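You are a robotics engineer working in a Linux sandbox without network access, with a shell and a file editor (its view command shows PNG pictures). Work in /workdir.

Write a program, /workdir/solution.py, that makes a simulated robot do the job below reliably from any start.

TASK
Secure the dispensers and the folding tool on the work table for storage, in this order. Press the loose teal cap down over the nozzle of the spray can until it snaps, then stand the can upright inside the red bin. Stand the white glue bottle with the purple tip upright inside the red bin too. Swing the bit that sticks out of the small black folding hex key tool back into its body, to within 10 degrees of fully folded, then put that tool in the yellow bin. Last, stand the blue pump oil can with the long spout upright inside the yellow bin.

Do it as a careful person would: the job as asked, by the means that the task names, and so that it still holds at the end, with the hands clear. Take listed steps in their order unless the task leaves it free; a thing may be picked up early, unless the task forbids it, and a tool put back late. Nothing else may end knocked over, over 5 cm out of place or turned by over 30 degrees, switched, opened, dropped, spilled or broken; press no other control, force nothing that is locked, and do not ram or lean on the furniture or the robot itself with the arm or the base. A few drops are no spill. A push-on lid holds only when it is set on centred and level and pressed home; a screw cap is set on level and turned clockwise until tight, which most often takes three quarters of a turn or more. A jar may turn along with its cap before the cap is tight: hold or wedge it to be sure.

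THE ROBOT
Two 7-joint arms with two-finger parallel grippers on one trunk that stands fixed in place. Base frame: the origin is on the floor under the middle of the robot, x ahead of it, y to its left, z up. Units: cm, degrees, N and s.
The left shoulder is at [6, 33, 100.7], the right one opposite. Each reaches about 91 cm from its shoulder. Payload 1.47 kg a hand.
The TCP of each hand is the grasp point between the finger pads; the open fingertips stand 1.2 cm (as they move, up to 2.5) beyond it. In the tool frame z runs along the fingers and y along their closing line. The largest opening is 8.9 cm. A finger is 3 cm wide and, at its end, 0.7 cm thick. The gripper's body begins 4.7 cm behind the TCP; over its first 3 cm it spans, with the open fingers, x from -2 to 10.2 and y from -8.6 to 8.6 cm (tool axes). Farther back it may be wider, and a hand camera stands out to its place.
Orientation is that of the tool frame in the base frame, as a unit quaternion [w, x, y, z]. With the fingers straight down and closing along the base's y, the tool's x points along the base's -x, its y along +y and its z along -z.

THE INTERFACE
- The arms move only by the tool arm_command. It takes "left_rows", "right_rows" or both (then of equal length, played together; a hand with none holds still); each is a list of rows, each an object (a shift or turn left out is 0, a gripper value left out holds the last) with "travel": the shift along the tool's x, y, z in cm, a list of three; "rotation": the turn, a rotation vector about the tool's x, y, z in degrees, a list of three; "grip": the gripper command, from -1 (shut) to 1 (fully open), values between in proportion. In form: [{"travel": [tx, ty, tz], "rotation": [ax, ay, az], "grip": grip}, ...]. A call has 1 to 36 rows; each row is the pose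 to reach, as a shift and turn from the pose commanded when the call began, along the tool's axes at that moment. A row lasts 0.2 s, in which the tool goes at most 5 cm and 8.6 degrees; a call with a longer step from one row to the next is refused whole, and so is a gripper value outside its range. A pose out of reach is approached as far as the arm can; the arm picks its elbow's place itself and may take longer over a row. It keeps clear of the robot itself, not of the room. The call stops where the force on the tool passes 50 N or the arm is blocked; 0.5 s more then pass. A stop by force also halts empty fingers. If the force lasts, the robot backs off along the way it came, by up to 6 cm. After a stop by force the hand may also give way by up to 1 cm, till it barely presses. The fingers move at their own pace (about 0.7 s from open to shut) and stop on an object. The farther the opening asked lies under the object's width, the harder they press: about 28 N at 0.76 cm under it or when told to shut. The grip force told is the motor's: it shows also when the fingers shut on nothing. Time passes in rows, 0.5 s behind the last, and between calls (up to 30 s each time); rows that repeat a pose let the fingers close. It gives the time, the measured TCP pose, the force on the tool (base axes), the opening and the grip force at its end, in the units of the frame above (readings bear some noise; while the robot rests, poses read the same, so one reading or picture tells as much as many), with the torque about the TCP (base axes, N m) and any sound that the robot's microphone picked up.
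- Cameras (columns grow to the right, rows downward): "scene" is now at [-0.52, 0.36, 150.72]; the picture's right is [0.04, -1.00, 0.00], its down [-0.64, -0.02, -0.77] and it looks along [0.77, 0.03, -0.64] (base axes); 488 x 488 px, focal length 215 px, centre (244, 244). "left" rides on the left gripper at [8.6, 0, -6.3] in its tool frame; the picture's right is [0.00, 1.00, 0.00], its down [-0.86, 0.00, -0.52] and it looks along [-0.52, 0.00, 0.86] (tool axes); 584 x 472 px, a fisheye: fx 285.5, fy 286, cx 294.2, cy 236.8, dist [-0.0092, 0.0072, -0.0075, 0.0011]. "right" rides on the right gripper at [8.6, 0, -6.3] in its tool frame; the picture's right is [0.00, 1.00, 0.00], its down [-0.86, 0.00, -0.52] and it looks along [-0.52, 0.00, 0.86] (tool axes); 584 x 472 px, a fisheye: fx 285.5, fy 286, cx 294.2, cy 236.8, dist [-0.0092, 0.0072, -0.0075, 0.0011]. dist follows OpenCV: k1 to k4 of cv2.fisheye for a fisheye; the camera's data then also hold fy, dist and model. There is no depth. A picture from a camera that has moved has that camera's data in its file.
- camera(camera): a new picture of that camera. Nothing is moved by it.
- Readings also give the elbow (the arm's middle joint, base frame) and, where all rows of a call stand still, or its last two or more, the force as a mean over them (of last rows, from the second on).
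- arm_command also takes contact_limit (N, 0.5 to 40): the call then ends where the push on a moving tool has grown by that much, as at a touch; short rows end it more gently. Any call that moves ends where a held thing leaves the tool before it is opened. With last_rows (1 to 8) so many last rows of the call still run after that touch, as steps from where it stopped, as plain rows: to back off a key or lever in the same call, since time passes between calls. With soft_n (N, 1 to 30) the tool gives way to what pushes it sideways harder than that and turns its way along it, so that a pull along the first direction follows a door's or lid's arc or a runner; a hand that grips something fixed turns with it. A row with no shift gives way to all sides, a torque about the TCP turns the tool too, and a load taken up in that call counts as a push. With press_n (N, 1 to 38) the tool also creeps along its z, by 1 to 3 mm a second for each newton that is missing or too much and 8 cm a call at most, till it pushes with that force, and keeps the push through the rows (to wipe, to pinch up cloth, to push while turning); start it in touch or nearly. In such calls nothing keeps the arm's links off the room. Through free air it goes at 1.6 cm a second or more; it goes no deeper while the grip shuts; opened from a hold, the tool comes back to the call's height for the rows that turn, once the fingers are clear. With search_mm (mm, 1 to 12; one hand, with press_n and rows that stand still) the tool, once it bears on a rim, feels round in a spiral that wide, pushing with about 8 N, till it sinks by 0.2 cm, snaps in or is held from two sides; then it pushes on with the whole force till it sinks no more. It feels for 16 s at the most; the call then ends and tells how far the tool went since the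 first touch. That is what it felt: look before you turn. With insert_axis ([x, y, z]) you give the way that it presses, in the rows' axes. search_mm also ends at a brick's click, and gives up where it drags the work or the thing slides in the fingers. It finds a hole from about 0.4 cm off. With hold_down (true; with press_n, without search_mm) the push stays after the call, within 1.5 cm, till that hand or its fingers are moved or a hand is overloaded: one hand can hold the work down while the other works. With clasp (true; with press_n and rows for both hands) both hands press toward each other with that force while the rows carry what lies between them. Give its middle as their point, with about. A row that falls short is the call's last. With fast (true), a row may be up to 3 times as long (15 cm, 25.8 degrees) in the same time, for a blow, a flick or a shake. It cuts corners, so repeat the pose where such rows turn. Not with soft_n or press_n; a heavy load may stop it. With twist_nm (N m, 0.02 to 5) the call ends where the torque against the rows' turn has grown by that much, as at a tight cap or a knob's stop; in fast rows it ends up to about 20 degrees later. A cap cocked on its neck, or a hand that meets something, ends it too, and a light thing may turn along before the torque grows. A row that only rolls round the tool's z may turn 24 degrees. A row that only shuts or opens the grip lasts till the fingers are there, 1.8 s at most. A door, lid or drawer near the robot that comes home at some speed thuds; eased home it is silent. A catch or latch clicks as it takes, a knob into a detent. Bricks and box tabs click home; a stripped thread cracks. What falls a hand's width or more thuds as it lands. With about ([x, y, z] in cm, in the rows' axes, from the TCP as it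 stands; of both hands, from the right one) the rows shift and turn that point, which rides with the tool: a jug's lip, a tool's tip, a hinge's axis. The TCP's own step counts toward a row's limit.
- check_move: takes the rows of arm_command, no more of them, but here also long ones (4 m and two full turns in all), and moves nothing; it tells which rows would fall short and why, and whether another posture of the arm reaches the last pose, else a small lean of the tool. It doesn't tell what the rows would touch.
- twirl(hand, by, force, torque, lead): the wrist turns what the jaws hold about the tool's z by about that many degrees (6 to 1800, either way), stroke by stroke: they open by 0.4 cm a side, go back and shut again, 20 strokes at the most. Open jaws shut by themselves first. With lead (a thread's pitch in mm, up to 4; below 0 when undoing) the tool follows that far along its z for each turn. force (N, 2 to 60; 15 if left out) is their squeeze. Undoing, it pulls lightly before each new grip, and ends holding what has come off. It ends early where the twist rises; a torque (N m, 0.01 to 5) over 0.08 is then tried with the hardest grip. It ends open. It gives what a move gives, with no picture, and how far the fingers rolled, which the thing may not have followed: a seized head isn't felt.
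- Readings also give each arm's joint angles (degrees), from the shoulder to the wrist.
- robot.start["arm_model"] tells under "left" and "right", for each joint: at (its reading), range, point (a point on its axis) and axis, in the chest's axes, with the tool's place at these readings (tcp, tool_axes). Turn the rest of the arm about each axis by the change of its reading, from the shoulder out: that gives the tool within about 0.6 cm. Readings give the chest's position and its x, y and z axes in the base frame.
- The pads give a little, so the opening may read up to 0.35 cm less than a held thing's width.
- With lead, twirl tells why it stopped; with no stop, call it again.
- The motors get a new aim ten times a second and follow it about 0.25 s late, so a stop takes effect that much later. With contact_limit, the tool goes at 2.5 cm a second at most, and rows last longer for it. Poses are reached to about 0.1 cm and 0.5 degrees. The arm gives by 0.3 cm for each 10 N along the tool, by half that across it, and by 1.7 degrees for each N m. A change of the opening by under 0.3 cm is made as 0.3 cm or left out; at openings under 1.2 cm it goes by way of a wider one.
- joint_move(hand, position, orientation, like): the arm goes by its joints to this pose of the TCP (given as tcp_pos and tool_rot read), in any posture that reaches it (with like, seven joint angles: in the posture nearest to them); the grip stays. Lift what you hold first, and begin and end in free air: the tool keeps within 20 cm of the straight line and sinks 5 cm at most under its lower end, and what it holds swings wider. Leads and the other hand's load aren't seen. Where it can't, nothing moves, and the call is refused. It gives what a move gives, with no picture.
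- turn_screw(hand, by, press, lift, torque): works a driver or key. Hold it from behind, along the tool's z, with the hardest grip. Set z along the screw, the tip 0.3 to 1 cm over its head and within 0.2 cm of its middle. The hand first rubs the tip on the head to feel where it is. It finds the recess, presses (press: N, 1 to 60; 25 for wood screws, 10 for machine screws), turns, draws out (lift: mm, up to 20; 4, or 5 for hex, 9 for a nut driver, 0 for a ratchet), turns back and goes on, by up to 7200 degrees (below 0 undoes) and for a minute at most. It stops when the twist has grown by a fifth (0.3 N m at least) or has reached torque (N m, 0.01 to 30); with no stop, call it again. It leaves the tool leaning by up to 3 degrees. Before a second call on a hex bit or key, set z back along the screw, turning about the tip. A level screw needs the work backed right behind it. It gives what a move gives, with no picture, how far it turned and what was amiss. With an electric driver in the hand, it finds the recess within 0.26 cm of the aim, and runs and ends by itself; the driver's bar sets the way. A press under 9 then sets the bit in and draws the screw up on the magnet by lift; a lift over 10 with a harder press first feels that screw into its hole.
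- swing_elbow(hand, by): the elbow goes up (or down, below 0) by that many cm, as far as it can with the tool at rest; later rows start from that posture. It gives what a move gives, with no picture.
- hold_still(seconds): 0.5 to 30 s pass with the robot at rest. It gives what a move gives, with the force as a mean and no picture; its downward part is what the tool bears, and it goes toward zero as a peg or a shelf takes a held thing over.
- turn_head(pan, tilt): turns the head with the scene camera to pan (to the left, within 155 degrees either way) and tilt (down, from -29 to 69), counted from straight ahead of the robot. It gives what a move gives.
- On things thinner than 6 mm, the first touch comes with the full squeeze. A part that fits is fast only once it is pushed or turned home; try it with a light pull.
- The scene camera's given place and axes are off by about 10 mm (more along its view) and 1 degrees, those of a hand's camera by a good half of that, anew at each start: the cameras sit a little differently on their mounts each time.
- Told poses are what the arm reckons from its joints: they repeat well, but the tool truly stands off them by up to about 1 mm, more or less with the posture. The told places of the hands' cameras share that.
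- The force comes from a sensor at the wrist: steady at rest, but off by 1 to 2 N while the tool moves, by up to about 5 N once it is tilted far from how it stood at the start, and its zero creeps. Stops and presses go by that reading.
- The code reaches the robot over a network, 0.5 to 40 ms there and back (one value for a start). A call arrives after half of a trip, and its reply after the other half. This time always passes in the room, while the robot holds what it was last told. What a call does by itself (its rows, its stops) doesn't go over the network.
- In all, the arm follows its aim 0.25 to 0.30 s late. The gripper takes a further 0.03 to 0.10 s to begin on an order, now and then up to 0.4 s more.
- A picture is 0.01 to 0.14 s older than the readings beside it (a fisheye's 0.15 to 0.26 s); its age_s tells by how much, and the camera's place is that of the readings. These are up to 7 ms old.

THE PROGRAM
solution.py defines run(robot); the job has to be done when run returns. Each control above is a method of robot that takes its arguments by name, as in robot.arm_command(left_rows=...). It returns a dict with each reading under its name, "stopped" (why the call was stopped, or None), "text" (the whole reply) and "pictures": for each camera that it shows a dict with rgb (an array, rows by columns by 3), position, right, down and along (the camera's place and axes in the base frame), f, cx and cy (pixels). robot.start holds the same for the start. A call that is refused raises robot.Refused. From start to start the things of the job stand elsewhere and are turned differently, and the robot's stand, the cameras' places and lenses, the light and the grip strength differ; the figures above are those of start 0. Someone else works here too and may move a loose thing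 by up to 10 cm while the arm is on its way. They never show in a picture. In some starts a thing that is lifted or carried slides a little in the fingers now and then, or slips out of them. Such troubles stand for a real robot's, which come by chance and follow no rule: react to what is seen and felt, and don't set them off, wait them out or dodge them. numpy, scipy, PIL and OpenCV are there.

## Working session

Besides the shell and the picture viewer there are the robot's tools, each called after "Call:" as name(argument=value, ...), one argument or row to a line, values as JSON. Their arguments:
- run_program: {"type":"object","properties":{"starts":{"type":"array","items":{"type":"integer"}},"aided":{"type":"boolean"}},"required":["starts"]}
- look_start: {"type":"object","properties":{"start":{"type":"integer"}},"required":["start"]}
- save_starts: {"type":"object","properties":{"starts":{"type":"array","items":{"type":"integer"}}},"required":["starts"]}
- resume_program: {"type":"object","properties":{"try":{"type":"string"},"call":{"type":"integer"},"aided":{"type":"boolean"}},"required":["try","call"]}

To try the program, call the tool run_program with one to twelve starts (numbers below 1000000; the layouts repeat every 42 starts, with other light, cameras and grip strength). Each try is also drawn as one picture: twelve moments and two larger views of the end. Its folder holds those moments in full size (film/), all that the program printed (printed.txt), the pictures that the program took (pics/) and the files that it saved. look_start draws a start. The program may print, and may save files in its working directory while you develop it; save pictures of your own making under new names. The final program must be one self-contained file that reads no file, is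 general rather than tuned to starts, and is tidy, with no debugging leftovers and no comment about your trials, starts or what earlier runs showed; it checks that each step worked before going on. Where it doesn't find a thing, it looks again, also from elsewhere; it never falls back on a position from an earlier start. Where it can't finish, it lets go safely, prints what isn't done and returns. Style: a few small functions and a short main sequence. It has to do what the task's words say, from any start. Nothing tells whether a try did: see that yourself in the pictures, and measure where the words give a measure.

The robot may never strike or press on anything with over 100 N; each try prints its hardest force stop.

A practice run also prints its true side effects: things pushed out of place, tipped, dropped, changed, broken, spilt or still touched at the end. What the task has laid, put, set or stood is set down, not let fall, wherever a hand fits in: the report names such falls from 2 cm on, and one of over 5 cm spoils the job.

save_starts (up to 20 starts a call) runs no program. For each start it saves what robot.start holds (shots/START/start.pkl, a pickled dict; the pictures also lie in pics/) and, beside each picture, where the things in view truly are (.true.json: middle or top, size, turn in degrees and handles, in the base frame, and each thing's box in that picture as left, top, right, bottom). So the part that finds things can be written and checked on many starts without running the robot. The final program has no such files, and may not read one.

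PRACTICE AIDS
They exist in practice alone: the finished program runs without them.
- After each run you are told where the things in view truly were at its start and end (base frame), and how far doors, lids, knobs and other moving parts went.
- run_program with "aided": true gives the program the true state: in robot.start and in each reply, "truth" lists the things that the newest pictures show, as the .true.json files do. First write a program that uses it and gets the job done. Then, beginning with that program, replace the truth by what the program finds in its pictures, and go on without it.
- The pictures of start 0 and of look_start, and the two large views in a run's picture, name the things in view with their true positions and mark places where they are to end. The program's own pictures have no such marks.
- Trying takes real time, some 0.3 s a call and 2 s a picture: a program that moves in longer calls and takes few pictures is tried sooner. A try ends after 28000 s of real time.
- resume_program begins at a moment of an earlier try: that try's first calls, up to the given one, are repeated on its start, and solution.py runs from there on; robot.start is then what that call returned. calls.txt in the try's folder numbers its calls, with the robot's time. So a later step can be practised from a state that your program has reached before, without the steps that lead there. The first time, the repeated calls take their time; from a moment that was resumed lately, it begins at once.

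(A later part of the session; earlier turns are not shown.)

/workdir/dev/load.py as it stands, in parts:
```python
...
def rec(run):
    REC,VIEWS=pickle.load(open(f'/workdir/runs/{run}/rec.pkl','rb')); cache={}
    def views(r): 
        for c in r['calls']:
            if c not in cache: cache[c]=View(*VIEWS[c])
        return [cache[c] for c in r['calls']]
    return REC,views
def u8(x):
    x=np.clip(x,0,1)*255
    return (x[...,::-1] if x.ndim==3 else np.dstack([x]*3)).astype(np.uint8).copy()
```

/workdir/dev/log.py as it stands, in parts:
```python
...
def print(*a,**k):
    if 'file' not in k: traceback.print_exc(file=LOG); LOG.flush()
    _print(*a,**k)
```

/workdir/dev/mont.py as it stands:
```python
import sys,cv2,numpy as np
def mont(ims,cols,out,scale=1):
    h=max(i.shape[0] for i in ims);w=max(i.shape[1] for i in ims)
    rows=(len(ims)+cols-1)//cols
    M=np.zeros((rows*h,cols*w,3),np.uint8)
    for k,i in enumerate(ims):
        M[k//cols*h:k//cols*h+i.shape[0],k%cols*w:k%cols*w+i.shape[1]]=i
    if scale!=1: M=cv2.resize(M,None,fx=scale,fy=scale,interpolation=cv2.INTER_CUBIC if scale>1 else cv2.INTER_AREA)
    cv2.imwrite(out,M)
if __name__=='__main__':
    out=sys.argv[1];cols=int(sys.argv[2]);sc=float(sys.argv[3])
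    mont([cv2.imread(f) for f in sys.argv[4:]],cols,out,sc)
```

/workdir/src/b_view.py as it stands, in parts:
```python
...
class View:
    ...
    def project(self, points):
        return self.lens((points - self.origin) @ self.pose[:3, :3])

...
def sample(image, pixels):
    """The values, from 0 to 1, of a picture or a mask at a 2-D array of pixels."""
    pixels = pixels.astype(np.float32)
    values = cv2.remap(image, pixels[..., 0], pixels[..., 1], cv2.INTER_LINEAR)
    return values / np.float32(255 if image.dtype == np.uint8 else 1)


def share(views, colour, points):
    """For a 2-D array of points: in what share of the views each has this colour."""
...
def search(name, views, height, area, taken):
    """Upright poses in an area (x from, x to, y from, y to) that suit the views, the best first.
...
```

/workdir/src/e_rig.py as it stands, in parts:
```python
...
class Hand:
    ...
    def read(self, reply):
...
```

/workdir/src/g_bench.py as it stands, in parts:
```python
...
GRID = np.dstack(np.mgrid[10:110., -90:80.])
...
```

```bash
cd /workdir && cat src/c_hand.py src/d_arm.py src/e_rig.py src/f_plan.py; cat dev/t_reg.py dev/load.py dev/sum.sh
```

```text
def finger_reach(opening):
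    """How far the fingertips stand beyond the TCP; they swing out as they shut."""
    return np.sqrt(5.5 ** 2 - (opening / 2 - .9) ** 2) - 3.0


def hand_parts(opening):
    """The hand as convex parts of eight corners each, in the tool frame; the fingers come first."""
    def level(x0, x1, y0, y1, z):
        return [(x0, y0, z), (x0, y1, z), (x1, y0, z), (x1, y1, z)]

    pad, tip, knee = opening / 2, finger_reach(opening), 5.6 + opening / 3
    finger = [level(-1.5, 1.5, pad, pad + .75, tip) + level(-1.5, 1.5, pad, pad + 1.6, tip - 1.6),
              level(-1.5, 1.5, pad, pad + 1.6, tip - 1.6) + level(-1.5, 1.5, pad, pad + 1.8, tip - 4.6),
              level(-1.2, 1.2, pad, pad + 1.8, tip - 4.6) + level(-1.2, 1.2, 2, knee, tip - 7.2)]
    body = [level(-2.6, 2.7, -5, 5, -4.6) + level(-3, 3.2, -5.3, 5.3, -9.5),
            level(-3, 3.2, -5.3, 5.3, -9.5) + level(-3.8, 3.8, -4.4, 4.4, -15),
            level(-1.2, 1.2, -knee, knee, tip - 7.2) + level(-1.2, 1.2, -5.5, 5.5, -9.5),
            level(-6, -3, -2, 2, -8.1) + level(-6, -3, -2, 2, -12),
            level(8.8, 10, -1.8, 1.8, -6.2) + level(6.7, 11.4, -1.8, 1.8, -9.3),
            level(3, 10, -1.5, 1.5, -10.1) + level(3, 8, -1.5, 1.5, -12.5),
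            level(-4.5, 4.5, -4.5, 4.5, -15) + level(-5.5, 5.5, -5.5, 5.5, -28)]
    return np.concatenate([finger, np.array(finger) * [1, -1, 1], body])


@functools.cache
def hand_points(opening):
    """Points on the hand's skin, close enough together to test for collisions."""
    skin = []
    for part in hand_parts(opening):
        grid = part.reshape(2, 2, 2, 3)
        for axis in range(3):
            near, far = grid.take(0, axis), grid.take(1, axis)
            grid = np.linspace(near, far, 2 + int(abs(far - near).max() / 1.2), axis=axis)
        skin += [grid.take([0, -1], axis).reshape(-1, 3) for axis in range(3)]
    return np.unique(np.vstack(skin).round(2), axis=0)


class Arm:
    """The kinematics of one arm, held with its elbow up."""

    def __init__(self, start, hand):
        model = start['arm_model'][hand]
        chest, tool = shift(*start['chest position']), shift(*model['tcp'])
        chest[:3, :3] = np.transpose(start['chest axes'])
        tool[:3, :3] = Rotation.from_matrix(np.transpose(model['tool_axes'])).as_matrix()
        self.at, self.tool = np.array(model['at']), chest @ tool
        self.points = place(chest, model['point'])
        self.axes = np.array(model['axis']) @ chest[:3, :3].T
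        self.sign = np.sign(self.points[0, 1])

    def azimuth(self, pose):
        offset = pose[..., :3, 3] - self.points[0]
        return np.degrees(np.arctan2(offset[..., 1], offset[..., 0]))

    def forward(self, joints):
        """Tool poses and Jacobians for a stack of joint angles."""
        pose, points, axes = np.tile(np.eye(4), (len(joints), 1, 1)), [], []
        for point, axis, angles in zip(self.points, self.axes, (joints - self.at).T):
            points.append(place(pose, [point])[:, 0])
            axes.append(pose[:, :3, :3] @ axis)
            step = np.tile(np.eye(4), (len(joints), 1, 1))
            step[:, :3, :3] = Rotation.from_rotvec(np.outer(angles, axis), degrees=True).as_matrix()
            step[:, :3, 3] = point - step[:, :3, :3] @ point
            pose = pose @ step
        pose = pose @ self.tool
        swing = np.cross(axes, pose[:, :3, 3] - np.array(points)) / 30
        return pose, np.concatenate([swing, axes], 2).transpose(1, 2, 0)

    def solve(self, poses):
        """Joint angles for a stack of poses, and their margin to stops and singular postures."""
        joints = np.tile([0., 20, 0, 100, 0, 70, 0], (len(poses), 1))
        joints[:, 0] = self.azimuth(poses) * self.axes[0, 2]
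        for _ in range(24):
            now, jacobian = self.forward(joints)
            jacobian[:, :, 2] = 0
            twist = Rotation.from_matrix(poses[:, :3, :3] @ now[:, :3, :3].transpose(0, 2, 1))
            error = np.c_[(poses - now)[:, :3, 3] / 30, twist.as_rotvec()]
            normal = jacobian.transpose(0, 2, 1) @ jacobian + 1e-3 * np.eye(7)
            step = np.linalg.solve(normal, jacobian.transpose(0, 2, 1) @ error[..., None])[..., 0]
            joints += np.degrees(step) / np.maximum(1, 2.5 * abs(step).max(1, keepdims=True))
        joints = (joints + 180) % 360 - 180
        j = joints.T
        margin = np.min([j[1] + 70, j[3] - 30, 160 - j[3], 110 - abs(j[4]), j[5] - 10, 150 - j[5],
                         172 - abs(j[6]), 2 * (22 + self.sign * poses[:, 1, 3])], 0)
        return joints, np.where(np.linalg.norm(error, axis=1) < .005, margin, -99)


# ---------------------------------------------------------------- moving

def angle(a, b):
    """By how much two poses, or stacks of poses, are turned against each other."""
    return np.degrees(np.arccos(np.clip(((a * b)[..., :3, :3].sum((-1, -2)) - 1) / 2, -1, 1)))


def mileage(poses):
    """How far along a way each of its poses lies; a turn of 1.7 degrees counts as a cm."""
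    steps = np.maximum(apart(poses[1:], poses[:-1]), angle(poses[1:], poses[:-1]) / 1.7)
    return np.r_[0, np.cumsum(steps + 1e-5)]


def spread(poses, count):
    """So many evenly spaced poses on the straight ways from the first of the poses to the last."""
    marks, found = mileage(poses), np.tile(np.eye(4), (count, 1, 1))
    at = np.linspace(0, marks[-1], count)
    found[:, :3, :3] = Slerp(marks, Rotation.from_matrix(poses[:, :3, :3]))(at).as_matrix()
    found[:, :3, 3] = np.transpose([np.interp(at, marks, line) for line in poses[:, :3, 3].T])
    return found


def path(poses, step=4.0):
    """Rows that lead through the poses, at most step cm apart."""
    poses = np.array(poses)
    return spread(poses, int(mileage(poses)[-1] / step) + 2)[1:]


class Hand:
    """One arm with its gripper and its camera."""

    def __init__(self, robot, side):
        self.robot, self.side, self.arm = robot, side, Arm(robot.start, side)
        self.mount, self.heard = np.zeros(6), ''
        self.load = None    # the name of what the hand holds, and its grasp
        self.sag = 0        # how much lower than gripped it may hang
        self.read(robot.start)

    def read(self, reply):
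        w, *xyz = reply[self.side + '_tool_rot']
        self.pose = shift(*reply[self.side + '_tcp_pos'])
        self.pose[:3, :3] = Rotation.from_quat([*xyz, w]).as_matrix()
        self.opening, self.reply = reply[self.side + '_grip_width'], reply
        self.force = np.array(reply[self.side + '_ft_force'])
        self.heard += reply['text'].partition('heard:')[2]
        return reply['stopped']

    def command(self, rows, **options):
        return self.read(self.robot.arm_command(**{self.side + '_rows': rows}, **options))

    def follow(self, rows, **options):
        """Go through the poses, one in each row; gives the reason if the arm was stopped."""
        for first in range(0, len(rows), 32):
            part = np.concatenate([path([self.pose, rows[first]], 4.5)[:-1], rows[first:first + 32]])
            steps = np.linalg.inv(self.pose) @ part
            twists = Rotation.from_matrix(steps[:, :3, :3]).as_rotvec(degrees=True)
            stopped = self.command([{'travel': pose[:3, 3].tolist(), 'rotation': twist.tolist()}
                                    for pose, twist in zip(steps, twists)], **options)
            if stopped or mileage(np.array([self.pose, part[-1]]))[-1] > 4:
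                return stopped or 'out of reach'

    def glide(self, *poses, step=4.0, **options):
        return self.follow(path([self.pose, *poses], step), **options)

    def swing(self, pose):
        """Go by the joints to a pose in free air."""
        *xyz, w = Rotation.from_matrix(pose[:3, :3]).as_quat()
        joints = self.arm.solve(pose[None])[0][0]
        try:
            stopped = self.read(self.robot.joint_move(hand=self.side, position=pose[:3, 3].tolist(),
                                                      orientation=[w, *xyz], like=joints.tolist()))
        except self.robot.Refused:
            way = self.arm.forward(np.linspace(self.reply[self.side + '_joint angles'], joints, 16))[0]
            way[:, 2, 3] = np.maximum(way[:, 2, 3], min(self.pose[2, 3], pose[2, 3]))
            stopped = self.glide(*way[1:-1], pose)
        if stopped and 'force' in stopped:
            raise Trouble(f'the {self.side} arm has met something on its way')
        return stopped

    def grip(self, opening):
        self.command([{'grip': float(np.clip(opening / 8.89 * 2 - 1, -1, 1))}])

    def rest(self):
        self.read(self.robot.hold_still(seconds=.5))

    def look(self, hidden=None):
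        self.rest()
        picture = self.robot.camera(camera=self.side)['pictures'][self.side]
        return View(picture, self.mount, self.opening, hidden)


# ---------------------------------------------------------------- planning

# The room a thing takes, as upright rounded boxes: x, y, half length, half width, radius, top.
WALLS = [(0, 7.4, 11.5, .4, 0, 12.6), (0, -7.4, 11.5, .4, 0, 12.6), (-11.2, 0, .8, 7.4, 0, 12.6),
         (11.5, 0, .4, 7.4, 0, 6.8), (11.5, 6.6, .4, 1, 0, 12.6), (11.5, -6.6, .4, 1, 0, 12.6)]
SOLIDS = {
    'cap': [(0, 0, 0, 0, 3.3, 4.6)],
    'can': [(0, 0, 0, 0, 3.35, 16.2)],
    'capped can': [(0, 0, 0, 0, 3.35, 17.6)],
    'glue': [(0, 0, 0, 0, 3.4, 12.5), (0, 0, 0, 0, 1.5, 17.5)],
    'tool': [(0, 0, 4.1, 2.1, 0, 2.3), (6, 0, 2, 0, .4, 1.5)],
    'oil can': [(0, 0, 0, 0, 3.9, 9), (3, 0, 3, 0, .8, 13.2), (-6, 0, 6, 0, .6, 18.7)],
    'red bin': WALLS + [(-8.3, 0, 0, 4, 1.7, 1.5)],
    'yellow bin': WALLS,
}
# The points of a carried thing that may meet something.
BULK = {
    'cap': lathe((3.3, 0), (3.3, 4.6)),
    'can': lathe((3.35, 0), (2, 0), (3.35, 13), (1, 16.2)),
    'capped can': lathe((3.35, 0), (2, 0), (3.35, 17.6)),
    'glue': np.vstack([lathe((2.2, 0), (1, 0), (2.2, 10), (.2, 17.5)) + [x, 0, 0] for x in (-1.2, 1.2)]),
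    'tool': np.vstack([np.mgrid[-4.1:4.1:9j, -2.05:2.05:5j, 0:2.2:2j].reshape(3, -1).T,
                       np.linspace(HINGE, HINGE + [4.7, 0, 0], 4)]),
    'oil can': np.vstack([lathe((3.9, 0), (2.5, 0), (3.9, 7)), SPOUT - [0, 0, .4],
                          block((.2, .7, 2.4), (.2, .7, 12)) + [6.5, 0, 0]]),
}
HOVER = 6.5     # a hand comes down straight from so far above a grasp
OVER_BIN = 15.5     # and from so far above a place in a bin
BACK = shift(z=-5)  # it comes to a fallen thing from so far back along its fingers
LOW = 2.8       # a load is carried so far above whatever is under it
ABOVE = 15      # the hand that folds the tool comes down from so far above
NEAR = 15      # a thing so near another may be in the way to it
CLEAR = 27      # so far above the table a hand is over everything
SLID = 3        # a load that has slid in the fingers may hang so much lower
EMPTY = .5      # fingers that shut so far hold nothing

Grasp = namedtuple('Grasp', 'pose width cost')


def grasp_at(x, lowest, heading, tilt, width, cost=0.0):
    """A grasp whose fingertips come down to the height lowest."""
    drop = finger_reach(width) * np.cos(np.radians(tilt)) + 1.5 * np.sin(np.radians(tilt))
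    return Grasp(shift(x, 0, lowest + drop) @ pointing(heading, tilt), width, cost + tilt / 200)


def press_at(height, tilt):
    """The shut fingertips on top of something."""
    return Grasp(shift(z=height) @ pointing(0, tilt) @ shift(min(tilt, 1.5), 0, -finger_reach(0)), 0, tilt / 100)


GRASPS = {
    'cap': [grasp_at(0, .7, 0, tilt, 6.2) for tilt in (0, 15, 30, 45, 60, 75)],
    'can': [grasp_at(0, 10.3, 0, tilt, 6.6) for tilt in (0, 20)],
    'capped can': [grasp_at(0, lowest, 0, tilt, 6.6)
                   for lowest, tilt in ((11.6, 0), (11.9, 15), (12.3, 30), (12.6, 40))],
    'glue': [grasp_at(-1.2, 7.9, 0, 30, 4.2), grasp_at(-.6, 7.5, 0, 45, 4.2), grasp_at(0, 11.2, 0, 0, 3.2, .5),
             grasp_at(-.6, 10.6, 0, 15, 3.4, .4), grasp_at(-.6, 9.9, 0, 30, 3.7, .3)]
    + [grasp_at(0, 12.9, heading, tilt, 3, 1.5) for heading in (0, 60, 120) for tilt in (10, 40)],
    'tool': [grasp_at(-.7, .4, heading, tilt, 4.1, .6 - tilt / 50 * (heading / 90 - 1))
             for heading in (0, 180) for tilt in (0, 10, 20, 30)],
    'oil can': [grasp_at(-1.6, lowest, 0, tilt, .9) for lowest, tilt in ((13, 0), (13, 15), (13.7, 30))]
    + [grasp_at(-1.6, lowest, 180, tilt, .9) for lowest, tilt in ((13, 0), (12.7, 15), (12.4, 30), (12.2, 45))]
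    + [grasp_at(.5, 9.55, 180, tilt, 3.9, 1.2) for tilt in (35, 50)],
}
# A tool on its back is held by its tail, as its bit folds in from above.
TAIL_GRASPS = [grasp_at(-2.3, .3, 0, tilt, 4.1) for tilt in (30, 40, 50)]
# Where a fallen thing is gripped to stand it up: frames on its axis, with its width there.
NECKS = {'capped can': [(shift(z=13), 6.6), (shift(z=15), 6.4), (shift(z=10), 6.6)],
         'glue': [(shift(z=13.9), 3), (shift(z=14.7), 3), (shift(z=8.5), 6.6)],
         'oil can': [(shift(*SPOUT[0]) @ turn(y=-30), .9), (shift(*SPOUT[1]) @ turn(y=-45), .9)]}
PRESSES = [press_at(17.7, tilt) for tilt in (0, 15, 30, 45)]


def options(pairs):
    """A stack of poses and their costs."""
    poses, costs = zip(*pairs)
    return np.array(poses), np.array(costs, float)


def stances(name, pose):
    """Poses as which a thing may be taken: it is round, or it rights itself between the pads."""
    if name in ROUND:
        return options((pose @ turn(z=yaw), 0) for yaw in range(0, 360, 10))
    most = 32 if name == 'oil can' else 24
    return options((pose @ turn(z=side + yaw), abs(yaw) / 15)
                   for side in ((0, 180) if name == 'glue' else (0,)) for yaw in range(-most, most + 1, 8))


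def slots(name, pose):
    """Poses for a thing on or in its target; they leave room for the thing that follows."""
    if name == 'cap':
        return stances(name, pose @ shift(z=CAP_SEAT))
    floor = pose @ shift(z=BIN_FLOOR)
    if name == 'tool':
        return options((floor @ shift(x, y, 4.1 * np.sin(np.radians(abs(dip)))) @ turn(z=yaw) @ turn(y=dip),
                        abs(dip) / 40 - abs(x) / 15)
                       for x in (-4, 4.5, 5.5) for y in (-1.8, -.9, 0, .9, 1.8)
                       for yaw in range(0, 360, 15) for dip in (-10, 0, 10))
    if name == 'oil can':
        pairs = [(shift(x, y) @ turn(z=yaw)) for x in (-5.5, -4.5, -3.5, 3.5, 4.5, 5.5, 6.3)
                 for y in (-1.5, 0, 1.5) for yaw in range(0, 360, 12)]
        return options((floor @ spot, max(0, *abs(place(spot, SPOUT)[-1, :2]) - [11, 6.8]) / 5) for spot in pairs)
    xs = (6.2, 6.8) if name == 'capped can' else (-2.4, -1.7)
    return options((floor @ shift(x, y) @ turn(z=yaw), abs(y) / 20)
                   for x in xs for y in (-2, 0, 2) for yaw in range(0, 360, 15))


def room(points, things, wall):
    """For each row of points, how far it stays from the things and the wall (3 cm at most)."""
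    gaps = np.minimum(points[..., 1] - wall, 3)
    for name, pose in things.items():
        near = (points[..., 2] < pose[2, 3] + 22) & (abs(points[..., 0] - pose[0, 3]) < 17) \
            & (abs(points[..., 1] - pose[1, 3]) < 17)
        x, y, z = place(np.linalg.inv(pose), points[near]).T
        for at_x, at_y, length, width, radius, top in SOLIDS[name]:
            aside = np.hypot(np.maximum(abs(x - at_x) - length, 0), np.maximum(abs(y - at_y) - width, 0))
            gaps[near] = np.minimum(gaps[near], np.maximum(aside - radius, abs(z - top / 2) - top / 2))
    return gaps.min(-1)


def merits_of(bench, hand, poses, skin, things, rises):
    """How well a hand fits at each pose and is at ease so far above it; -inf where it is not."""
    if len(poses) > 300:
        halves = np.array_split(poses, 2)
        return np.concatenate([merits_of(bench, hand, half, skin, things, rises) for half in halves])
    margin, merits = np.full(len(poses), 20.), np.full(len(poses), -np.inf)
    for rise in rises:
        margin[margin > 0] = np.minimum(margin[margin > 0], hand.arm.solve(shift(z=rise) @ poses[margin > 0])[1])
        if not (margin > 0).any():
            return merits
    points = place(poses[margin > 0], skin).astype(np.float32)
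    gaps = room(points, things, bench.wall)
    fits = (gaps > .35) & (points[..., 2].min(1) > bench.height - .05)
    beyond = np.maximum(points[..., 0].max(1) - poses[margin > 0, 0, 3] - 6, 0)
    merits[margin > 0] = np.where(fits, 2 * np.sqrt(np.clip(gaps, 0, 2)) - beyond / 25, -np.inf)
    return merits + margin / 25


def rate(bench, hand, choices, grasp, skin, things, hover=HOVER):
    """The poses in which a hand can hold a thing at these choices, and their merits."""
    poses = choices[0] @ grasp.pose
    merits = merits_of(bench, hand, poses, skin, things, (hover, 0)) - choices[1] - grasp.cost
    merits -= sum(3 * (apart(poses, pose) < 2) * (angle(poses, pose) < 14) for pose in bench.tried)
    return poses[merits > -np.inf], merits[merits > -np.inf]


def best_move(starts, goals):
    """The merit and the two poses of the best move from rated starts to rated goals, or None."""
    a, b = starts[0][:, None], goals[0][None]
    merits = starts[1][:, None] + goals[1] - angle(a, b) / 120 - apart(a, b) / 60
    if merits.size:
        i, j = np.unravel_index(np.argmax(merits), merits.shape)
        return merits[i, j], starts[0][i], goals[0][j]


def leaning(pose):
    """An upright frame at a pose whose x points to where the pose's z leans."""
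    return shift(*pose[:3, 3]) @ turn(z=np.degrees(np.arctan2(pose[1, 2], pose[0, 2])))


def neck_grasps(name, pose, neck, width):
    """Grasps of a fallen thing, each as it is taken and as it is held in the end, and their costs.

    Until the thing is half up, its neck may pivot between fingers that close on a level line.
    """
    frame, skin = leaning(pose @ neck) @ turn(y=lean_of(pose @ neck)), hand_points(width + 2)
    kinds = [(roll, 0) for roll in range(-90, 91, 30)] + [(0, lean_of(pose) / 2)]
    hands, costs = options(
        ([frame @ turn(z=roll) @ pointing(0, tilt) @ turn(z=flip) @ shift(z=past - finger_reach(width))
          for tilt in (first, first - lag)], abs(roll) / 90 + lag / 35 - 2 * past)
        for (roll, lag), first, flip, past in itertools.product(kinds, range(0, 91, 15), (0, 180), (1.2, .5)))
    fine = room(place(hands, skin[skin[:, 2] < -1]), {name: pose}, -200).min(1) > .1
    return np.linalg.inv(pose) @ hands[fine], costs[fine]


def rightings(name, pose, floor):
    """Ways on which a fallen thing comes upright with its foot kept low, and their costs."""
    frame, floor = leaning(pose), max(floor, place(pose, BULK[name][:48])[:, 2].min())
    for slide, side, yaw, rest in itertools.product((-2, 0, 3, 7), (-2, 0, 2), range(-90, 91, 30), (0, 9)):
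        rise = turn(y=rest - lean_of(pose))
        goal = frame @ shift(slide, side) @ turn(z=yaw) @ rise @ np.linalg.inv(frame) @ pose
        way = spread(np.array([pose, goal]), 7)
        way[1:, 2, 3] += floor + .5 - place(way[1:], BULK[name])[..., 2].min(1)
        yield way, np.hypot(slide, side) / 15 + abs(yaw) / 150 + rest / 12


def skin_of(name, grasp, opening):
    """The points of a hand and of the thing that it carries."""
    return np.vstack([hand_points(opening), place(np.linalg.inv(grasp.pose), BULK[name])])


def column(arm, pose, top):
    """Poses from a pose up to the height top, drawn in or out as far as the arm needs."""
    heights = np.linspace(0, top - pose[2, 3], 2 + int(abs(top - pose[2, 3]) / 4))[1:]
    bearing = np.radians(arm.azimuth(pose))
    pulls = sorted(np.arange(-15, 26), key=abs)
    poses = np.array([[shift(-pull * np.cos(bearing), -pull * np.sin(bearing), height) @ pose
                       for pull in pulls] for height in heights])
    margins = arm.solve(poses.reshape(-1, 4, 4))[1].reshape(len(heights), -1)
    needed = np.minimum(np.minimum(heights - HOVER, 6)[:, None], margins.max(1, keepdims=True))
    return [row[np.argmax(fine)] for row, fine in zip(poses, margins >= needed)]


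def arc(arm, a, b):
    """Poses from a to b that turn about the upright the way round that the wrist allows."""
    def heading(pose):
        return (yaw_of(pose @ turn(z=90)) + 90 - arm.azimuth(pose) + 180) % 360 - 180 + arm.azimuth(pose)

    swing = heading(b) - heading(a)
    unturned = spread(np.array([a, spun(b, -swing)]), 50)
    return np.array([spun(pose, yaw) for pose, yaw in zip(unturned, np.linspace(0, swing, 50))])


def spun(pose, yaw):
    """A pose turned about the upright through its own origin."""
    return shift(*pose[:3, 3]) @ turn(z=yaw) @ shift(*-pose[:3, 3]) @ pose


def shortfall(poses, skin, skyline):
    """How much higher each pose would have to be for its skin to stay over a skyline."""
    points = place(poses, skin)
    cells = np.clip((points[..., :2] - GRID[0, 0]).round().astype(int), 0, np.subtract(skyline.shape, 1))
    return (skyline[cells[..., 0], cells[..., 1]] - points[..., 2]).max(1)


def low_way(poses, skin, skyline):
    """Rows along the poses that keep as low as the skyline lets them and come down straight at the end."""
    way, heights = poses.copy(), poses[:, 2, 3] + shortfall(poses, skin, skyline)
    way[:, 2, 3] = 0
    marks = mileage(way)
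    heights[[0, -1]] = np.maximum(heights, poses[:, 2, 3])[[0, -1]]
    way[:, 2, 3] = (heights - 2 * np.maximum(abs(marks[:, None] - marks) - 1, 0)).max(1)
    return np.concatenate([path([poses[0], *way]), way[-1:], path([way[-1], poses[-1]])])


def within_reach(arm, rows, grasp):
    """The rows, leant toward the shoulder about the load's foot wherever the arm would be stretched."""
    rows = rows.copy()
    for _ in range(8):
        joints, margins = arm.solve(rows)
        far = (joints[:, 3] < 30) | (margins < -90)
        if not far.any():
            break
        for row in np.flatnonzero(far):
            foot = shift(*(rows[row] @ np.linalg.inv(grasp.pose))[:3, 3]) @ turn(z=arm.azimuth(rows[row]))
            rows[row] = foot @ turn(y=-3) @ np.linalg.inv(foot) @ rows[row]
    return np.concatenate([rows[:1], *(path(pair, 4.5) for pair in zip(rows, rows[1:]))])
# regression of all recorded recognitions: t_reg.py tag runs...
exec(open('/workdir/dev/load.py').read())
res={}
for run in sys.argv[2:]:
    REC,views=rec(run)
    for k,r in enumerate(REC):
        if r.get('fallen') or r['true'] is None or r['name']=='tool on edge': continue
        t=r['truth'].get('can' if r['name']=='capped can' else r['name'])
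        if t['tilt']>8 or (k>=7 and k%2): continue
        p,q=recognise(r['name'],views(r),r['height'],r['area'],r['taken'],r['expected'])
        res[run,k]=(r['name'],len(r['calls']),float(np.linalg.norm((p-r['true'])[:2,3])),0 if r['name'] in ROUND else float(abs((yaw_of(p)-yaw_of(r['true'])+180)%360-180)),q,float(np.linalg.norm((r['pose']-r['true'])[:2,3])),0 if r['name'] in ROUND else float(abs((yaw_of(r['pose'])-yaw_of(r['true'])+180)%360-180)),r['q'])
    pickle.dump(res,open(f'/tmp/reg_{sys.argv[1]}.pkl','wb'))
exec(open('/workdir/dev/x.py').read())
from mont import mont
def survey(s):
    S,AT=pickle.load(open(f'/workdir/runs/009_start{s}/S.pkl','rb')); T=truthpose(AT)
    V=[]
    for h in ('left','right'):
        vs=[View(x,np.zeros(6),8.9) for x in S if x['hand']==h]
        calibrate(vs); V+=vs
    return V,T
def rectify(v,P,xr,zr,res=.05):
    x,z=np.meshgrid(np.arange(*xr,res),np.arange(*zr,res)[::-1])
    pts=place(P,np.dstack([x,0*x,z]))
    im=(sample(v.rgb,v.project(pts))[...,::-1]*255).astype(np.uint8).copy()
    for k in range(int(xr[0]),int(xr[1])+1):
        if k%2==0: cv2.line(im,(int((k-xr[0])/res),0),(int((k-xr[0])/res),6 if k else 20),(255,255,255))
    for k in range(int(zr[0]),int(zr[1])+1):
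        if k%2==0: cv2.line(im,(0,int((zr[1]-k)/res)),(6 if k else 20,int((zr[1]-k)/res)),(255,255,255))
    return im
def rec(run):
    REC,VIEWS=pickle.load(open(f'/workdir/runs/{run}/rec.pkl','rb')); cache={}
    def views(r): 
        for c in r['calls']:
            if c not in cache: cache[c]=View(*VIEWS[c])
        return [cache[c] for c in r['calls']]
    return REC,views
def u8(x):
    x=np.clip(x,0,1)*255
    return (x[...,::-1] if x.ndim==3 else np.dstack([x]*3)).astype(np.uint8).copy()
#!/bin/bash
# sum.sh RUN : the notable lines of each log
for d in /workdir/runs/$1_start*; do echo "== $(basename $d) $(tail -1 $d/log.txt)"; grep -E '!!|raised|fold False|drag |stand_up|make_room|set_down False|put_home False|press_cap False|Traceback' $d/log.txt | grep -v -E 'snap|(carry|set_down|put_aside|put_home|pick) raised Lost' | cut -c1-130; done
```

```bash
cd /workdir && cat dev/log.py | head -120; head -40 runs/048_start132/log.txt | cut -c1-170; head -5 dev/x.py
```

```text
# development logging, wrapped round the program's functions
import pickle,time,traceback
np.set_printoptions(precision=2,suppress=True,linewidth=150)
LOG=open('log.txt','w'); TRUTH={}; KEYS={}; REC=[]; NOW=[0]; CALLS=[0]
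def lg(*a):
    print(f'[{CALLS[0]} {NOW[0]:.0f}s]',*a,file=LOG,flush=True)
def tname(t):
    n=t['name']
    if n=='parts bin': return 'yellow bin' if t['centre'][1]>20 else 'red bin'
    return {'lid':'cap','contact cleaner can':'can','glue bottle':'glue','oil can':'oil can','folding hex key tool':'tool'}.get(n)
def tpose(n):
    t=TRUTH.get('can' if n=='capped can' else n)
    if not t: return None
    P=shift(*t['centre'][:2],t['foot_top_z'][0])@turn(z=t['yaw'])
    return P@{'oil can':shift(2.9),'tool':turn(z=90),'red bin':turn(z=-90),'yellow bin':turn(z=-90)}.get(n,np.eye(4))
class Spy:
    def __init__(s,r): s.r=r; s.start=r.start; s.Refused=r.Refused; s.note(r.start,'start')
    def note(s,o,k):
        NOW[0]=o.get('time_s',NOW[0])
        for t in o.get('truth') or []:
            if t['name'].startswith('fold-out'): TRUTH['bit']=t
            if 'now' in t and 'key' in t['name']: KEYS[t['name']]=t['now']
            if 'centre' in t and 'size' in t and tname(t): TRUTH[tname(t)]=t
        st=o.get('stopped'); hd=o['text'].partition('heard:')[2].strip()
        if st and 'changed by as much' not in st or hd: lg('  !!',k,st and st[:60],hd.split('\n')[0])
        for w in ('short','out of reach'):
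            if w in o['text']: lg('  !! text',[l for l in o['text'].split('\n') if w in l][0][:200]); break
    def __getattr__(s,k):
        def f(**kw):
            try: o=getattr(s.r,k)(**kw)
            except s.r.Refused as e: CALLS[0]+=1; lg('  !! refused',k,str(e)[:300]); raise
            CALLS[0]+=1; s.note(o,k); return o
        return f
_View=View.__init__
def _vi(s,picture,mount,opening,load=None):
    _View(s,picture,mount,opening,load); s.args=(picture,np.array(mount),opening,load); s.call=CALLS[0]
View.__init__=_vi
_rem=View.remount
def _rm(s,m): _rem(s,m); s.mount=np.array(m)
View.remount=_rm
_rec=recognise
def recognise(name,views,height,area,taken,expected=None):
    p,q=_rec(name,views,height,area,taken,expected); T=tpose(name); e=''
    if T is not None: e=f"err {(p-T)[:2,3]}"+('' if name in ROUND else f" {(yaw_of(p)-yaw_of(T)+180)%360-180:.1f}")+f" ttilt {TRUTH['can' if name=='capped can' else name]['tilt']}"
    f='' if name in ROUND else f"face {facing(name,p,views):.2f}/{facing(name,p@turn(z=180),views):.2f} yaw {yaw_of(p):.0f} tilt {np.degrees(np.arccos(min(1,p[2,2]))):.0f}"
    if name=='tool': f+=f' bit {bit_sign(views,p):.2f} keys {key_sign(views,p,-1):.2f} tbit {TRUTH.get("bit",{}).get("now")}'
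    lg(f'  see {name} n{len(views)} q {q:.2f} {p[:3,3]}',f,'' if expected is None else f'moved {apart(p,expected):.1f}',e)
    REC.append(dict(name=name,calls=[v.call for v in views],height=height,area=area,taken=taken,expected=expected,true=T,truth=dict(TRUTH),pose=p,q=q))
    for v in views: VIEWS[v.call]=(v.args[0],v.mount,*v.args[2:])
    return p,q
VIEWS={}
def wrap(name,fmt=None):
    f=globals()[name]
    def g(*a,**k):
        t=time.process_time()
        try: r=f(*a,**k)
        except Exception as e:
            lg(name,'raised',repr(e)); raise
        lg(name,fmt(r,*a) if fmt else '',f'({time.process_time()-t:.0f}s)'); return r
    globals()[name]=g
def hs(h): return f"{h.side[0]} {h.pose[:3,3]} w {h.opening} F {h.force} q {np.round(h.reply[h.side+'_joint angles']).astype(int)}"
def gi(n,g): return [k for k,x in enumerate(GRASPS[n]+TAIL_GRASPS) if x.pose is g.pose]
wrap('plan',lambda r,b,n,spots,*a:f"{n} {getattr(spots,'__name__','folding')} "+(f"{r[0].side} grasp {gi(n,r[1])} gap {room(place(r[2],hand_points(r[1].width+2))[None],b.without(n),b.wall)[0]:.1f}" if r else 'NONE'))
wrap('pick',lambda r,b,n,h,*a:hs(h)); wrap('carry',lambda r,b,h,*a:hs(h)); wrap('set_down',lambda r,b,h,*a:f'{r} {hs(h)}')
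wrap('press_cap',lambda r,b:str(b.heard('snap'))); wrap('fold',lambda r,b,*a:f"{r} bit {TRUTH.get('bit',{}).get('now')} keys {list(KEYS.values())} depth {DEPTH}"); wrap('make_room'); wrap('put_home',lambda r,*a:str(r)); wrap('put_aside')
_ch=check_hold
def check_hold(b,h,*k):
    n,g=h.load; T=tpose(n)
    lg('  hold',n,h.side[0],'w',h.opening,'F',h.force,'z',round(h.pose[2,3]-g.pose[2,3]-b.height,2))
    return _ch(b,h,*k)
_wt=way_to
def way_to(b,h,goal):
    rows=_wt(b,h,goal); f=(rows@np.linalg.inv(h.load[1].pose))[:,:3,3]-[b.area[0],0,b.height]
    lg(f"  way {h.load[0]} rows {len(rows)} high {(f[:,2]>6).sum()} top {f[:,2].max():.0f} x {f[0,0]:.0f}/{f[:,0].max():.0f}/{f[-1,0]:.0f} m {h.arm.solve(rows)[1].min():.0f}"); return rows
_lg=let_go
def let_go(b,h,*a,**k):
    lg('  let_go',h.load[0],'w',h.opening,'z',round(height_of(b,h),2),'at',h.pose[:2,3]); return _lg(b,h,*a,**k)
_sv=Bench.survey
def _s(b):
    _sv(b); lg('height',round(b.height,2),'area',np.array(b.area),'free',len(b.free),[h.mount for h in b.hands])
Bench.survey=_s
_run=run
def run(robot):
    t=time.time()
    try: _run(Spy(robot))
    except Exception: traceback.print_exc(file=LOG); LOG.flush(); raise
    finally:
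        lg('real',round(time.time()-t)); pickle.dump((REC,VIEWS),open('rec.pkl','wb'))
_rf=recognise_fallen
MID={'glue':(0,0,8.75),'oil can':(-2.9,0,9.3),'capped can':(0,0,8.1),'cap':(0,0,2.3),'tool':(0,0,1.1)}
def recognise_fallen(name,views,*a):
    p,q=_rf(name,views,*a); t=TRUTH.get('can' if name=='capped can' else name)
    lg(f'  see fallen {name} n{len(views)} q {q:.2f} lean {lean_of(p):.0f}',t and f"ttilt {t['tilt']} err {place(p,[MID[name]])[0]-t['centre']}"); return p,q
wrap('plan_righting',lambda r,b,n,*a:r and f"{n} {r[0].side} w {r[1].width} tilts {(180-lean_of(r[2][[0,3,-1]])).round()} slope {np.degrees(np.arcsin(r[2][0,2,1])):.0f} m {r[0].arm.solve(r[2])[1].min():.0f}")
wrap('drag',lambda r,b,n,h,p,pull:f'{h.side} pull {pull[:2,3]} tilt {180-lean_of(p):.0f}'); wrap('grab',lambda r,b,n,h,*a:hs(h)); wrap('stand_up')
_rf2=recognise_fallen
def recognise_fallen(name,views,height,area):
    REC.append(dict(name=name,fallen=True,calls=[v.call for v in views],height=height,area=area,truth=dict(TRUTH),t=TRUTH.get('can' if name=='capped can' else name),true=None))
    for v in views: VIEWS[v.call]=(v.args[0],v.mount,*v.args[2:])
    return _rf2(name,views,height,area)
DEPTH=[0]
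_sw=sweep
def sweep(p,frame):
    lg(f'  sweep at {frame[:3,3]} pitch {np.degrees(np.arcsin(frame[2,0])):.0f} yaw {np.degrees(np.arctan2(-frame[0,1],frame[1,1])):.0f}'); g=p.glide; DEPTH[0]=None
    def glide(*a,**k):
        r=g(*a,**k)
        if k.get('contact_limit')==4: DEPTH[0]=round(apart(frame@SWEEP[-1],p.pose),2)
        return r
    p.glide=glide
    try: return _sw(p,frame)
    finally: del p.glide
_print=print
def print(*a,**k):
    if 'file' not in k: traceback.print_exc(file=LOG); LOG.flush()
    _print(*a,**k)
[43 44s]   see red bin n10 q 0.93 [43.37 -1.39 71.61] face 0.53/0.00 yaw -4 tilt 0  err [ 0.07 -0.09] 0.0 ttilt 0
[43 44s]   see yellow bin n10 q 0.96 [39.41 52.42 71.61] face 0.30/0.00 yaw 13 tilt 0  err [ 0.01 -0.08] -0.0 ttilt 0
[43 44s]   see oil can n10 q 0.00 [30.84  0.03 71.62] face 0.00/0.00 yaw -136 tilt 3  err [-27.07  45.28] 39.3 ttilt 0
[50 53s]   see oil can n2 q 0.00 [30.84  0.03 71.61] face 0.00/0.00 yaw -136 tilt 0 moved 0.0 err [-27.07  45.28] 39.3 ttilt 0
[50 53s]   see fallen oil can n2 q 0.00 lean 86 ttilt 0 err [-29.57  38.65  -2.29]
[56 61s]   see oil can n4 q 0.00 [30.84  0.03 71.61] face 0.00/0.00 yaw -136 tilt 0 moved 0.0 err [-27.07  45.28] 39.3 ttilt 0
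[56 61s]   see fallen oil can n4 q 0.00 lean 99 ttilt 0 err [-30.91  42.7   -4.57]
[87 97s]   see oil can n10 q 0.00 [30.31  1.16 71.51] face 0.00/0.00 yaw -160 tilt 22 moved 1.3 err [-27.6   46.41] 14.9 ttilt 0
[87 97s]   see fallen oil can n10 q 0.15 lean 39 ttilt 0 err [10.9  39.76  6.07]
Traceback (most recent call last):
  File "solution.py", line 1683, in run
    step(bench)
    ~~~~^^^^^^^
  File "solution.py", line 1769, in _s
    _sv(b); lg('height',round(b.height,2),'area',np.array(b.area),'free',len(b.free),[h.mount for h in b.hands])
    ~~~^^^
  File "solution.py", line 997, in survey
    self.locate(name)
    ~~~~~~~~~~~^^^^^^
  File "solution.py", line 1107, in locate
    raise Trouble(f'the {name} cannot be found')
<run_path>.Trouble: the oil can cannot be found
[88 114s] real 234
# experiment harness: loads the source pieces
import glob,pickle,sys,time
for _f in sorted(glob.glob('/workdir/src/*.py')): exec(compile(open(_f).read(),_f,'exec'))
np.set_printoptions(precision=2,suppress=True,linewidth=150)
sys.path.insert(0,'/workdir/dev')
```

```bash
cd /workdir && grep -n -i "oil" runs/048_start114/log.txt | head -40 | cut -c1-200; echo; grep -n -i "oil" runs/041_start72/log.txt | head -30 | cut -c1-200
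```

```text
3:[43 47s]   see oil can n10 q 0.70 [ 59.93 -52.95  71.39] face 0.80/0.03 yaw 0 tilt 4  err [ 0.53 -0.9 ] -1.0 ttilt 6
152:[292 442s]   see oil can n2 q 0.74 [ 59.69 -52.56  71.42] face 0.78/0.08 yaw -1 tilt 3 moved 0.5 err [ 0.29 -0.51] -2.1 ttilt 6
153:[292 442s]   see fallen oil can n2 q 0.69 lean 5 ttilt 6 err [-0.14 -0.1  -0.18]
154:[292 442s] plan oil can homes NONE (1s)
155:[292 442s] plan oil can onward_spots right grasp [0] gap 3.0 (6s)
156:[297 460s]   see oil can n1 q 0.69 [ 59.46 -52.7   71.42] face 0.83/0.17 yaw 0 tilt 4 moved 0.3 err [ 0.06 -0.65] -0.9 ttilt 6
158:[299 465s]   hold oil can r w 1.73 F [0.6 1.  0.4] z -0.16
159:[301 467s]   let_go oil can w 1.73 z -0.27 at [ 57.25 -52.02]
160:[303 469s] pick raised Lost('the oil can is not in the fingers')
162:[317 485s]   see oil can n2 q 0.70 [ 59.61 -52.78  71.43] face 0.21/0.08 yaw -6 tilt 4 moved 0.2 err [ 0.41 -0.63] -6.9 ttilt 6
163:[317 485s]   see fallen oil can n2 q 0.69 lean 4 ttilt 6 err [-0.06  0.27 -0.14]
164:[317 485s] plan oil can homes NONE (1s)
165:[317 485s] plan oil can onward_spots right grasp [0] gap 3.0 (5s)
166:[322 501s]   see oil can n1 q 0.67 [ 59.48 -52.78  71.43] face 0.83/0.17 yaw 1 tilt 4 moved 0.1 err [ 0.28 -0.63] 0.4 ttilt 6
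168:[324 505s]   hold oil can r w 1.73 F [0.2 0.9 0.3] z -0.14
169:[326 507s]   let_go oil can w 1.73 z -0.3 at [ 57.12 -51.82]
170:[328 510s] pick raised Lost('the oil can is not in the fingers')
172:[342 523s]   see oil can n2 q 0.71 [ 59.5  -52.77  71.43] face 0.18/0.08 yaw -7 tilt 4 moved 0.1 err [ 0.3  -0.62] -7.9 ttilt 6
173:[342 523s]   see fallen oil can n2 q 0.67 lean 4 ttilt 6 err [-0.13  0.24 -0.24]
174:[342 523s] plan oil can homes NONE (1s)
175:[342 523s] plan oil can onward_spots right grasp [0] gap 3.0 (4s)
176:[347 537s]   see oil can n1 q 0.63 [ 59.3  -52.8   71.43] face 0.83/0.17 yaw 1 tilt 4 moved 0.2 err [ 0.11 -0.65] 0.4 ttilt 6
178:[349 542s]   hold oil can r w 1.73 F [0.2 1.1 0.4] z -0.13
179:[351 544s]   let_go oil can w 1.73 z -0.26 at [ 57.17 -51.88]
180:[353 546s] pick raised Lost('the oil can is not in the fingers')
182:[367 560s]   see oil can n2 q 0.67 [ 59.46 -52.83  71.43] face 0.18/0.09 yaw -6 tilt 4 moved 0.1 err [ 0.36 -0.63] -7.9 ttilt 6
183:[367 560s]   see fallen oil can n2 q 0.69 lean 4 ttilt 6 err [-0.09  0.24 -0.23]
184:[367 560s] plan oil can homes NONE (1s)
185:[367 560s] plan oil can onward_spots right grasp [0] gap 3.0 (4s)
186:[372 574s]   see oil can n1 q 0.67 [ 59.13 -52.85  71.42] face 0.83/0.17 yaw 2 tilt 4 moved 0.3 err [ 0.03 -0.65] 0.5 ttilt 6
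188:[374 578s]   hold oil can r w 1.73 F [0.  1.3 0.7] z -0.09
189:[376 580s]   let_go oil can w 1.73 z -0.23 at [ 57.03 -51.99]
190:[378 583s] pick raised Lost('the oil can is not in the fingers')
192:[392 596s]   see oil can n2 q 0.71 [ 59.38 -52.84  71.42] face 0.18/0.09 yaw -6 tilt 4 moved 0.1 err [ 0.28 -0.54] -7.9 ttilt 6
193:[392 596s]   see fallen oil can n2 q 0.71 lean 4 ttilt 6 err [-0.15  0.28 -0.23]
194:[392 596s] plan oil can homes NONE (1s)
195:[392 596s] plan oil can onward_spots right grasp [0] gap 3.0 (4s)
196:[397 609s]   see oil can n1 q 0.65 [ 58.74 -52.91  71.42] face 0.80/0.07 yaw 3 tilt 3 moved 0.6 err [-0.36 -0.61] 1.1 ttilt 6
198:[399 613s]   hold oil can r w 1.73 F [0.1 0.4 0.4] z -0.13
199:[401 615s]   let_go oil can w 1.73 z -0.24 at [ 57.   -52.02]

3:[43 46s]   see oil can n10 q 0.75 [ 59.95 -52.66  71.55] face 0.87/0.00 yaw -0 tilt 4  err [ 0.65 -0.61] -1.4 ttilt 6
136:[258 391s]   see oil can n2 q 0.77 [ 59.74 -52.42  71.58] face 0.47/0.02 yaw -1 tilt 5 moved 0.3 err [ 0.44 -0.37] -1.7 ttilt 6
137:[258 391s]   see fallen oil can n2 q 0.80 lean 4 ttilt 6 err [-0.07  0.23 -0.13]
138:[258 391s] plan oil can homes NONE (1s)
139:[258 391s] plan oil can spare_spots right grasp [0] gap 3.0 (1s)
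140:[263 402s]   see oil can n1 q 0.68 [ 59.13 -52.44  71.57] face 0.77/0.03 yaw -0 tilt 3 moved 0.6 err [-0.17 -0.39] -1.4 ttilt 6
142:[265 406s]   hold oil can r w 0.88 F [-0.1 -0.1  3.2] z 0.16
143:[266 408s]   hold oil can r w 0.88 F [-0.2  0.3 -4.2] z 2.34
145:[266 408s]   way oil can rows 28 high 21 top 21 x 33/33/17 m 14
146:[267 414s]   hold oil can r w 0.88 F [-0.1 -0.1 -3.6] z 2.58
148:[268 417s]   hold oil can r w 0.88 F [ 0.   0.  -2.6] z 0.03
149:[268 417s]   let_go oil can w 0.88 z 0.02 at [41.33 15.01]
153:[283 432s]   see oil can n2 q 0.69 [42.7  15.06 71.55] face 0.58/0.07 yaw -0 tilt 1 moved 0.3 err [-0.    0.16] -0.4 ttilt 0
154:[283 432s]   see fallen oil can n2 q 0.70 lean 1 ttilt 0 err [0.02 0.09 0.  ]
155:[283 432s] plan oil can homes left grasp [3] gap 3.0 (2s)
156:[288 446s]   see oil can n1 q 0.54 [43.01 14.98 71.56] face 0.80/0.00 yaw 0 tilt 2 moved 0.3 err [0.31 0.08] 0.1 ttilt 0
158:[290 451s]   hold oil can l w 0.88 F [ 0.2 -0.1  0.3] z -0.01
159:[291 452s]   hold oil can l w 0.88 F [ 0.4  0.3 -3.4] z 2.8
161:[291 452s]   hold oil can l w 0.88 F [ 0.4  0.3 -3.4] z 2.8
164:[293 454s]   way oil can rows 50 high 28 top 16 x 17/18/5 m 7
165:[295 465s]   hold oil can l w 0.88 F [ 0.1  0.  -3.6] z 3.19
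167:[296 468s]   hold oil can l w 0.88 F [ 0.3  0.3 -2.8] z 0.4
168:[296 468s]   let_go oil can w 0.88 z 0.4 at [30.08 53.47]
171:[304 477s]   see oil can n2 q 0.52 [31.04 51.91 71.96] face 0.83/0.41 yaw -55 tilt 2 moved 0.2 err [ 0.02 -0.28] 0.8 ttilt 0
172:[304 477s]   see fallen oil can n2 q 0.27 lean 111 ttilt 0 err [ 5.43 -4.9  -8.59]
```

```bash
cd /workdir && ls runs/048_start114/pics | sed -n 30,60p | tr '\n' ' '; sed -n 292,303p runs/048_start114/calls.txt | cut -c1-200; cat > /tmp/t.py <<'E'
exec(open('/workdir/dev/load.py').read())
REC,views=rec('048_start132')
r=REC[2]; V=views(r); print(r['name'],r['area'],r['taken'])
for p in search('oil can',V,r['height'],r['area'],r['taken']): print(p[:3,3])
area=r['area'];cell=.4
x, y = np.meshgrid(np.arange(*area[:2], cell), np.arange(*area[2:], cell), indexing='ij')
ims=[share(V,'blue',np.dstack([x,y,0*x+r['height']+z])) for z in (1,6.5)]+[share(V,'wood',np.dstack([x,y,0*x+r['height']+z])) for z in (0,)]
cv2.imwrite('/tmp/a.png',cv2.resize(np.vstack([u8(i[::-1,::-1]) for i in ims]),None,fx=2,fy=2))
E
python3 /tmp/t.py
```

```text
047_right.png 050_right.json 050_right.png 055_left.json 055_left.png 059_left.json 059_left.png 062_left.json 062_left.png 065_left.json 065_left.png 071_left.json 071_left.png 077_left.json 077_left.png 086_left.json 086_left.png 090_left.json 090_left.png 096_left.json 096_left.png 105_right.json 105_right.png 108_right.json 108_right.png 113_left.json 113_left.png 116_left.json 116_left.png 122_left.json 122_left.png 292 441.6 s camera
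293 456.4 s joint_move
294 458.1 s arm_command
295 459.3 s arm_command
296 460.3 s hold_still
297 460.3 s camera
298 463.6 s arm_command
299 464.6 s arm_command
300 465.6 s hold_still
301 466.7 s arm_command
302 467.6 s arm_command
303 469.0 s arm_command
oil can (np.float64(31.0), np.float64(86.0), np.float64(0.0), 70) []
[31.    0.   71.61]
[31.    5.2  71.61]
[31.   10.4  71.61]
[31.   15.6  71.61]
```

View /tmp/a.png

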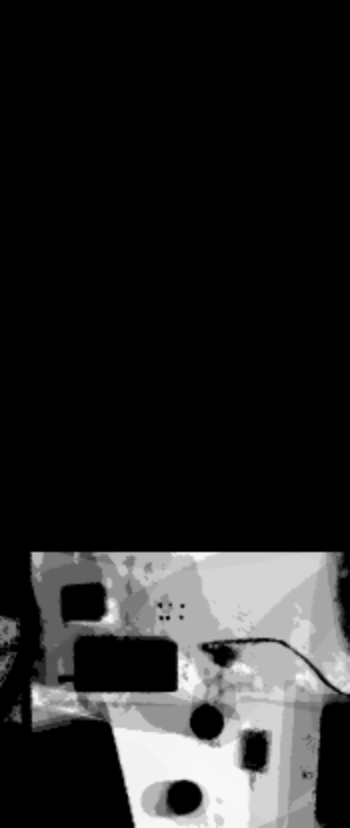

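```bash
cd /workdir && cat > /tmp/t.py <<'E'
exec(open('/workdir/dev/load.py').read())
ims=[]
for run in ['048_start132','048_start114']:
    REC,views=rec(run)
    r=REC[2]; V=views(r); print(r['area'])
    x, y = GRID.transpose(2, 0, 1)
    s=share(V, 'wood', np.dstack([x, y, 0 * x + r['height']]))
    top = cv2.morphologyEx((s>.35).astype(np.uint8), cv2.MORPH_OPEN, np.ones((7, 7), np.uint8))
    rgb=sum(sample(v.rgb,v.project(np.dstack([x, y, 0 * x + r['height']])))*sample(v.seen,v.project(np.dstack([x, y, 0 * x + r['height']])))[...,None] for v in V)/(sum(sample(v.seen,v.project(np.dstack([x, y, 0 * x + r['height']]))) for v in V)[...,None]+.01)
    ims.append(np.vstack([u8(i[::-1,::-1]) for i in (rgb,s,top*1.)]))
cv2.imwrite('/tmp/a.png',cv2.resize(np.hstack(ims),None,fx=3,fy=3,interpolation=cv2.INTER_NEAREST))
E
python3 /tmp/t.py
```

```text
(np.float64(31.0), np.float64(86.0), np.float64(0.0), 70)
(np.float64(25.0), np.float64(80.0), np.float64(-60.0), 70)
```

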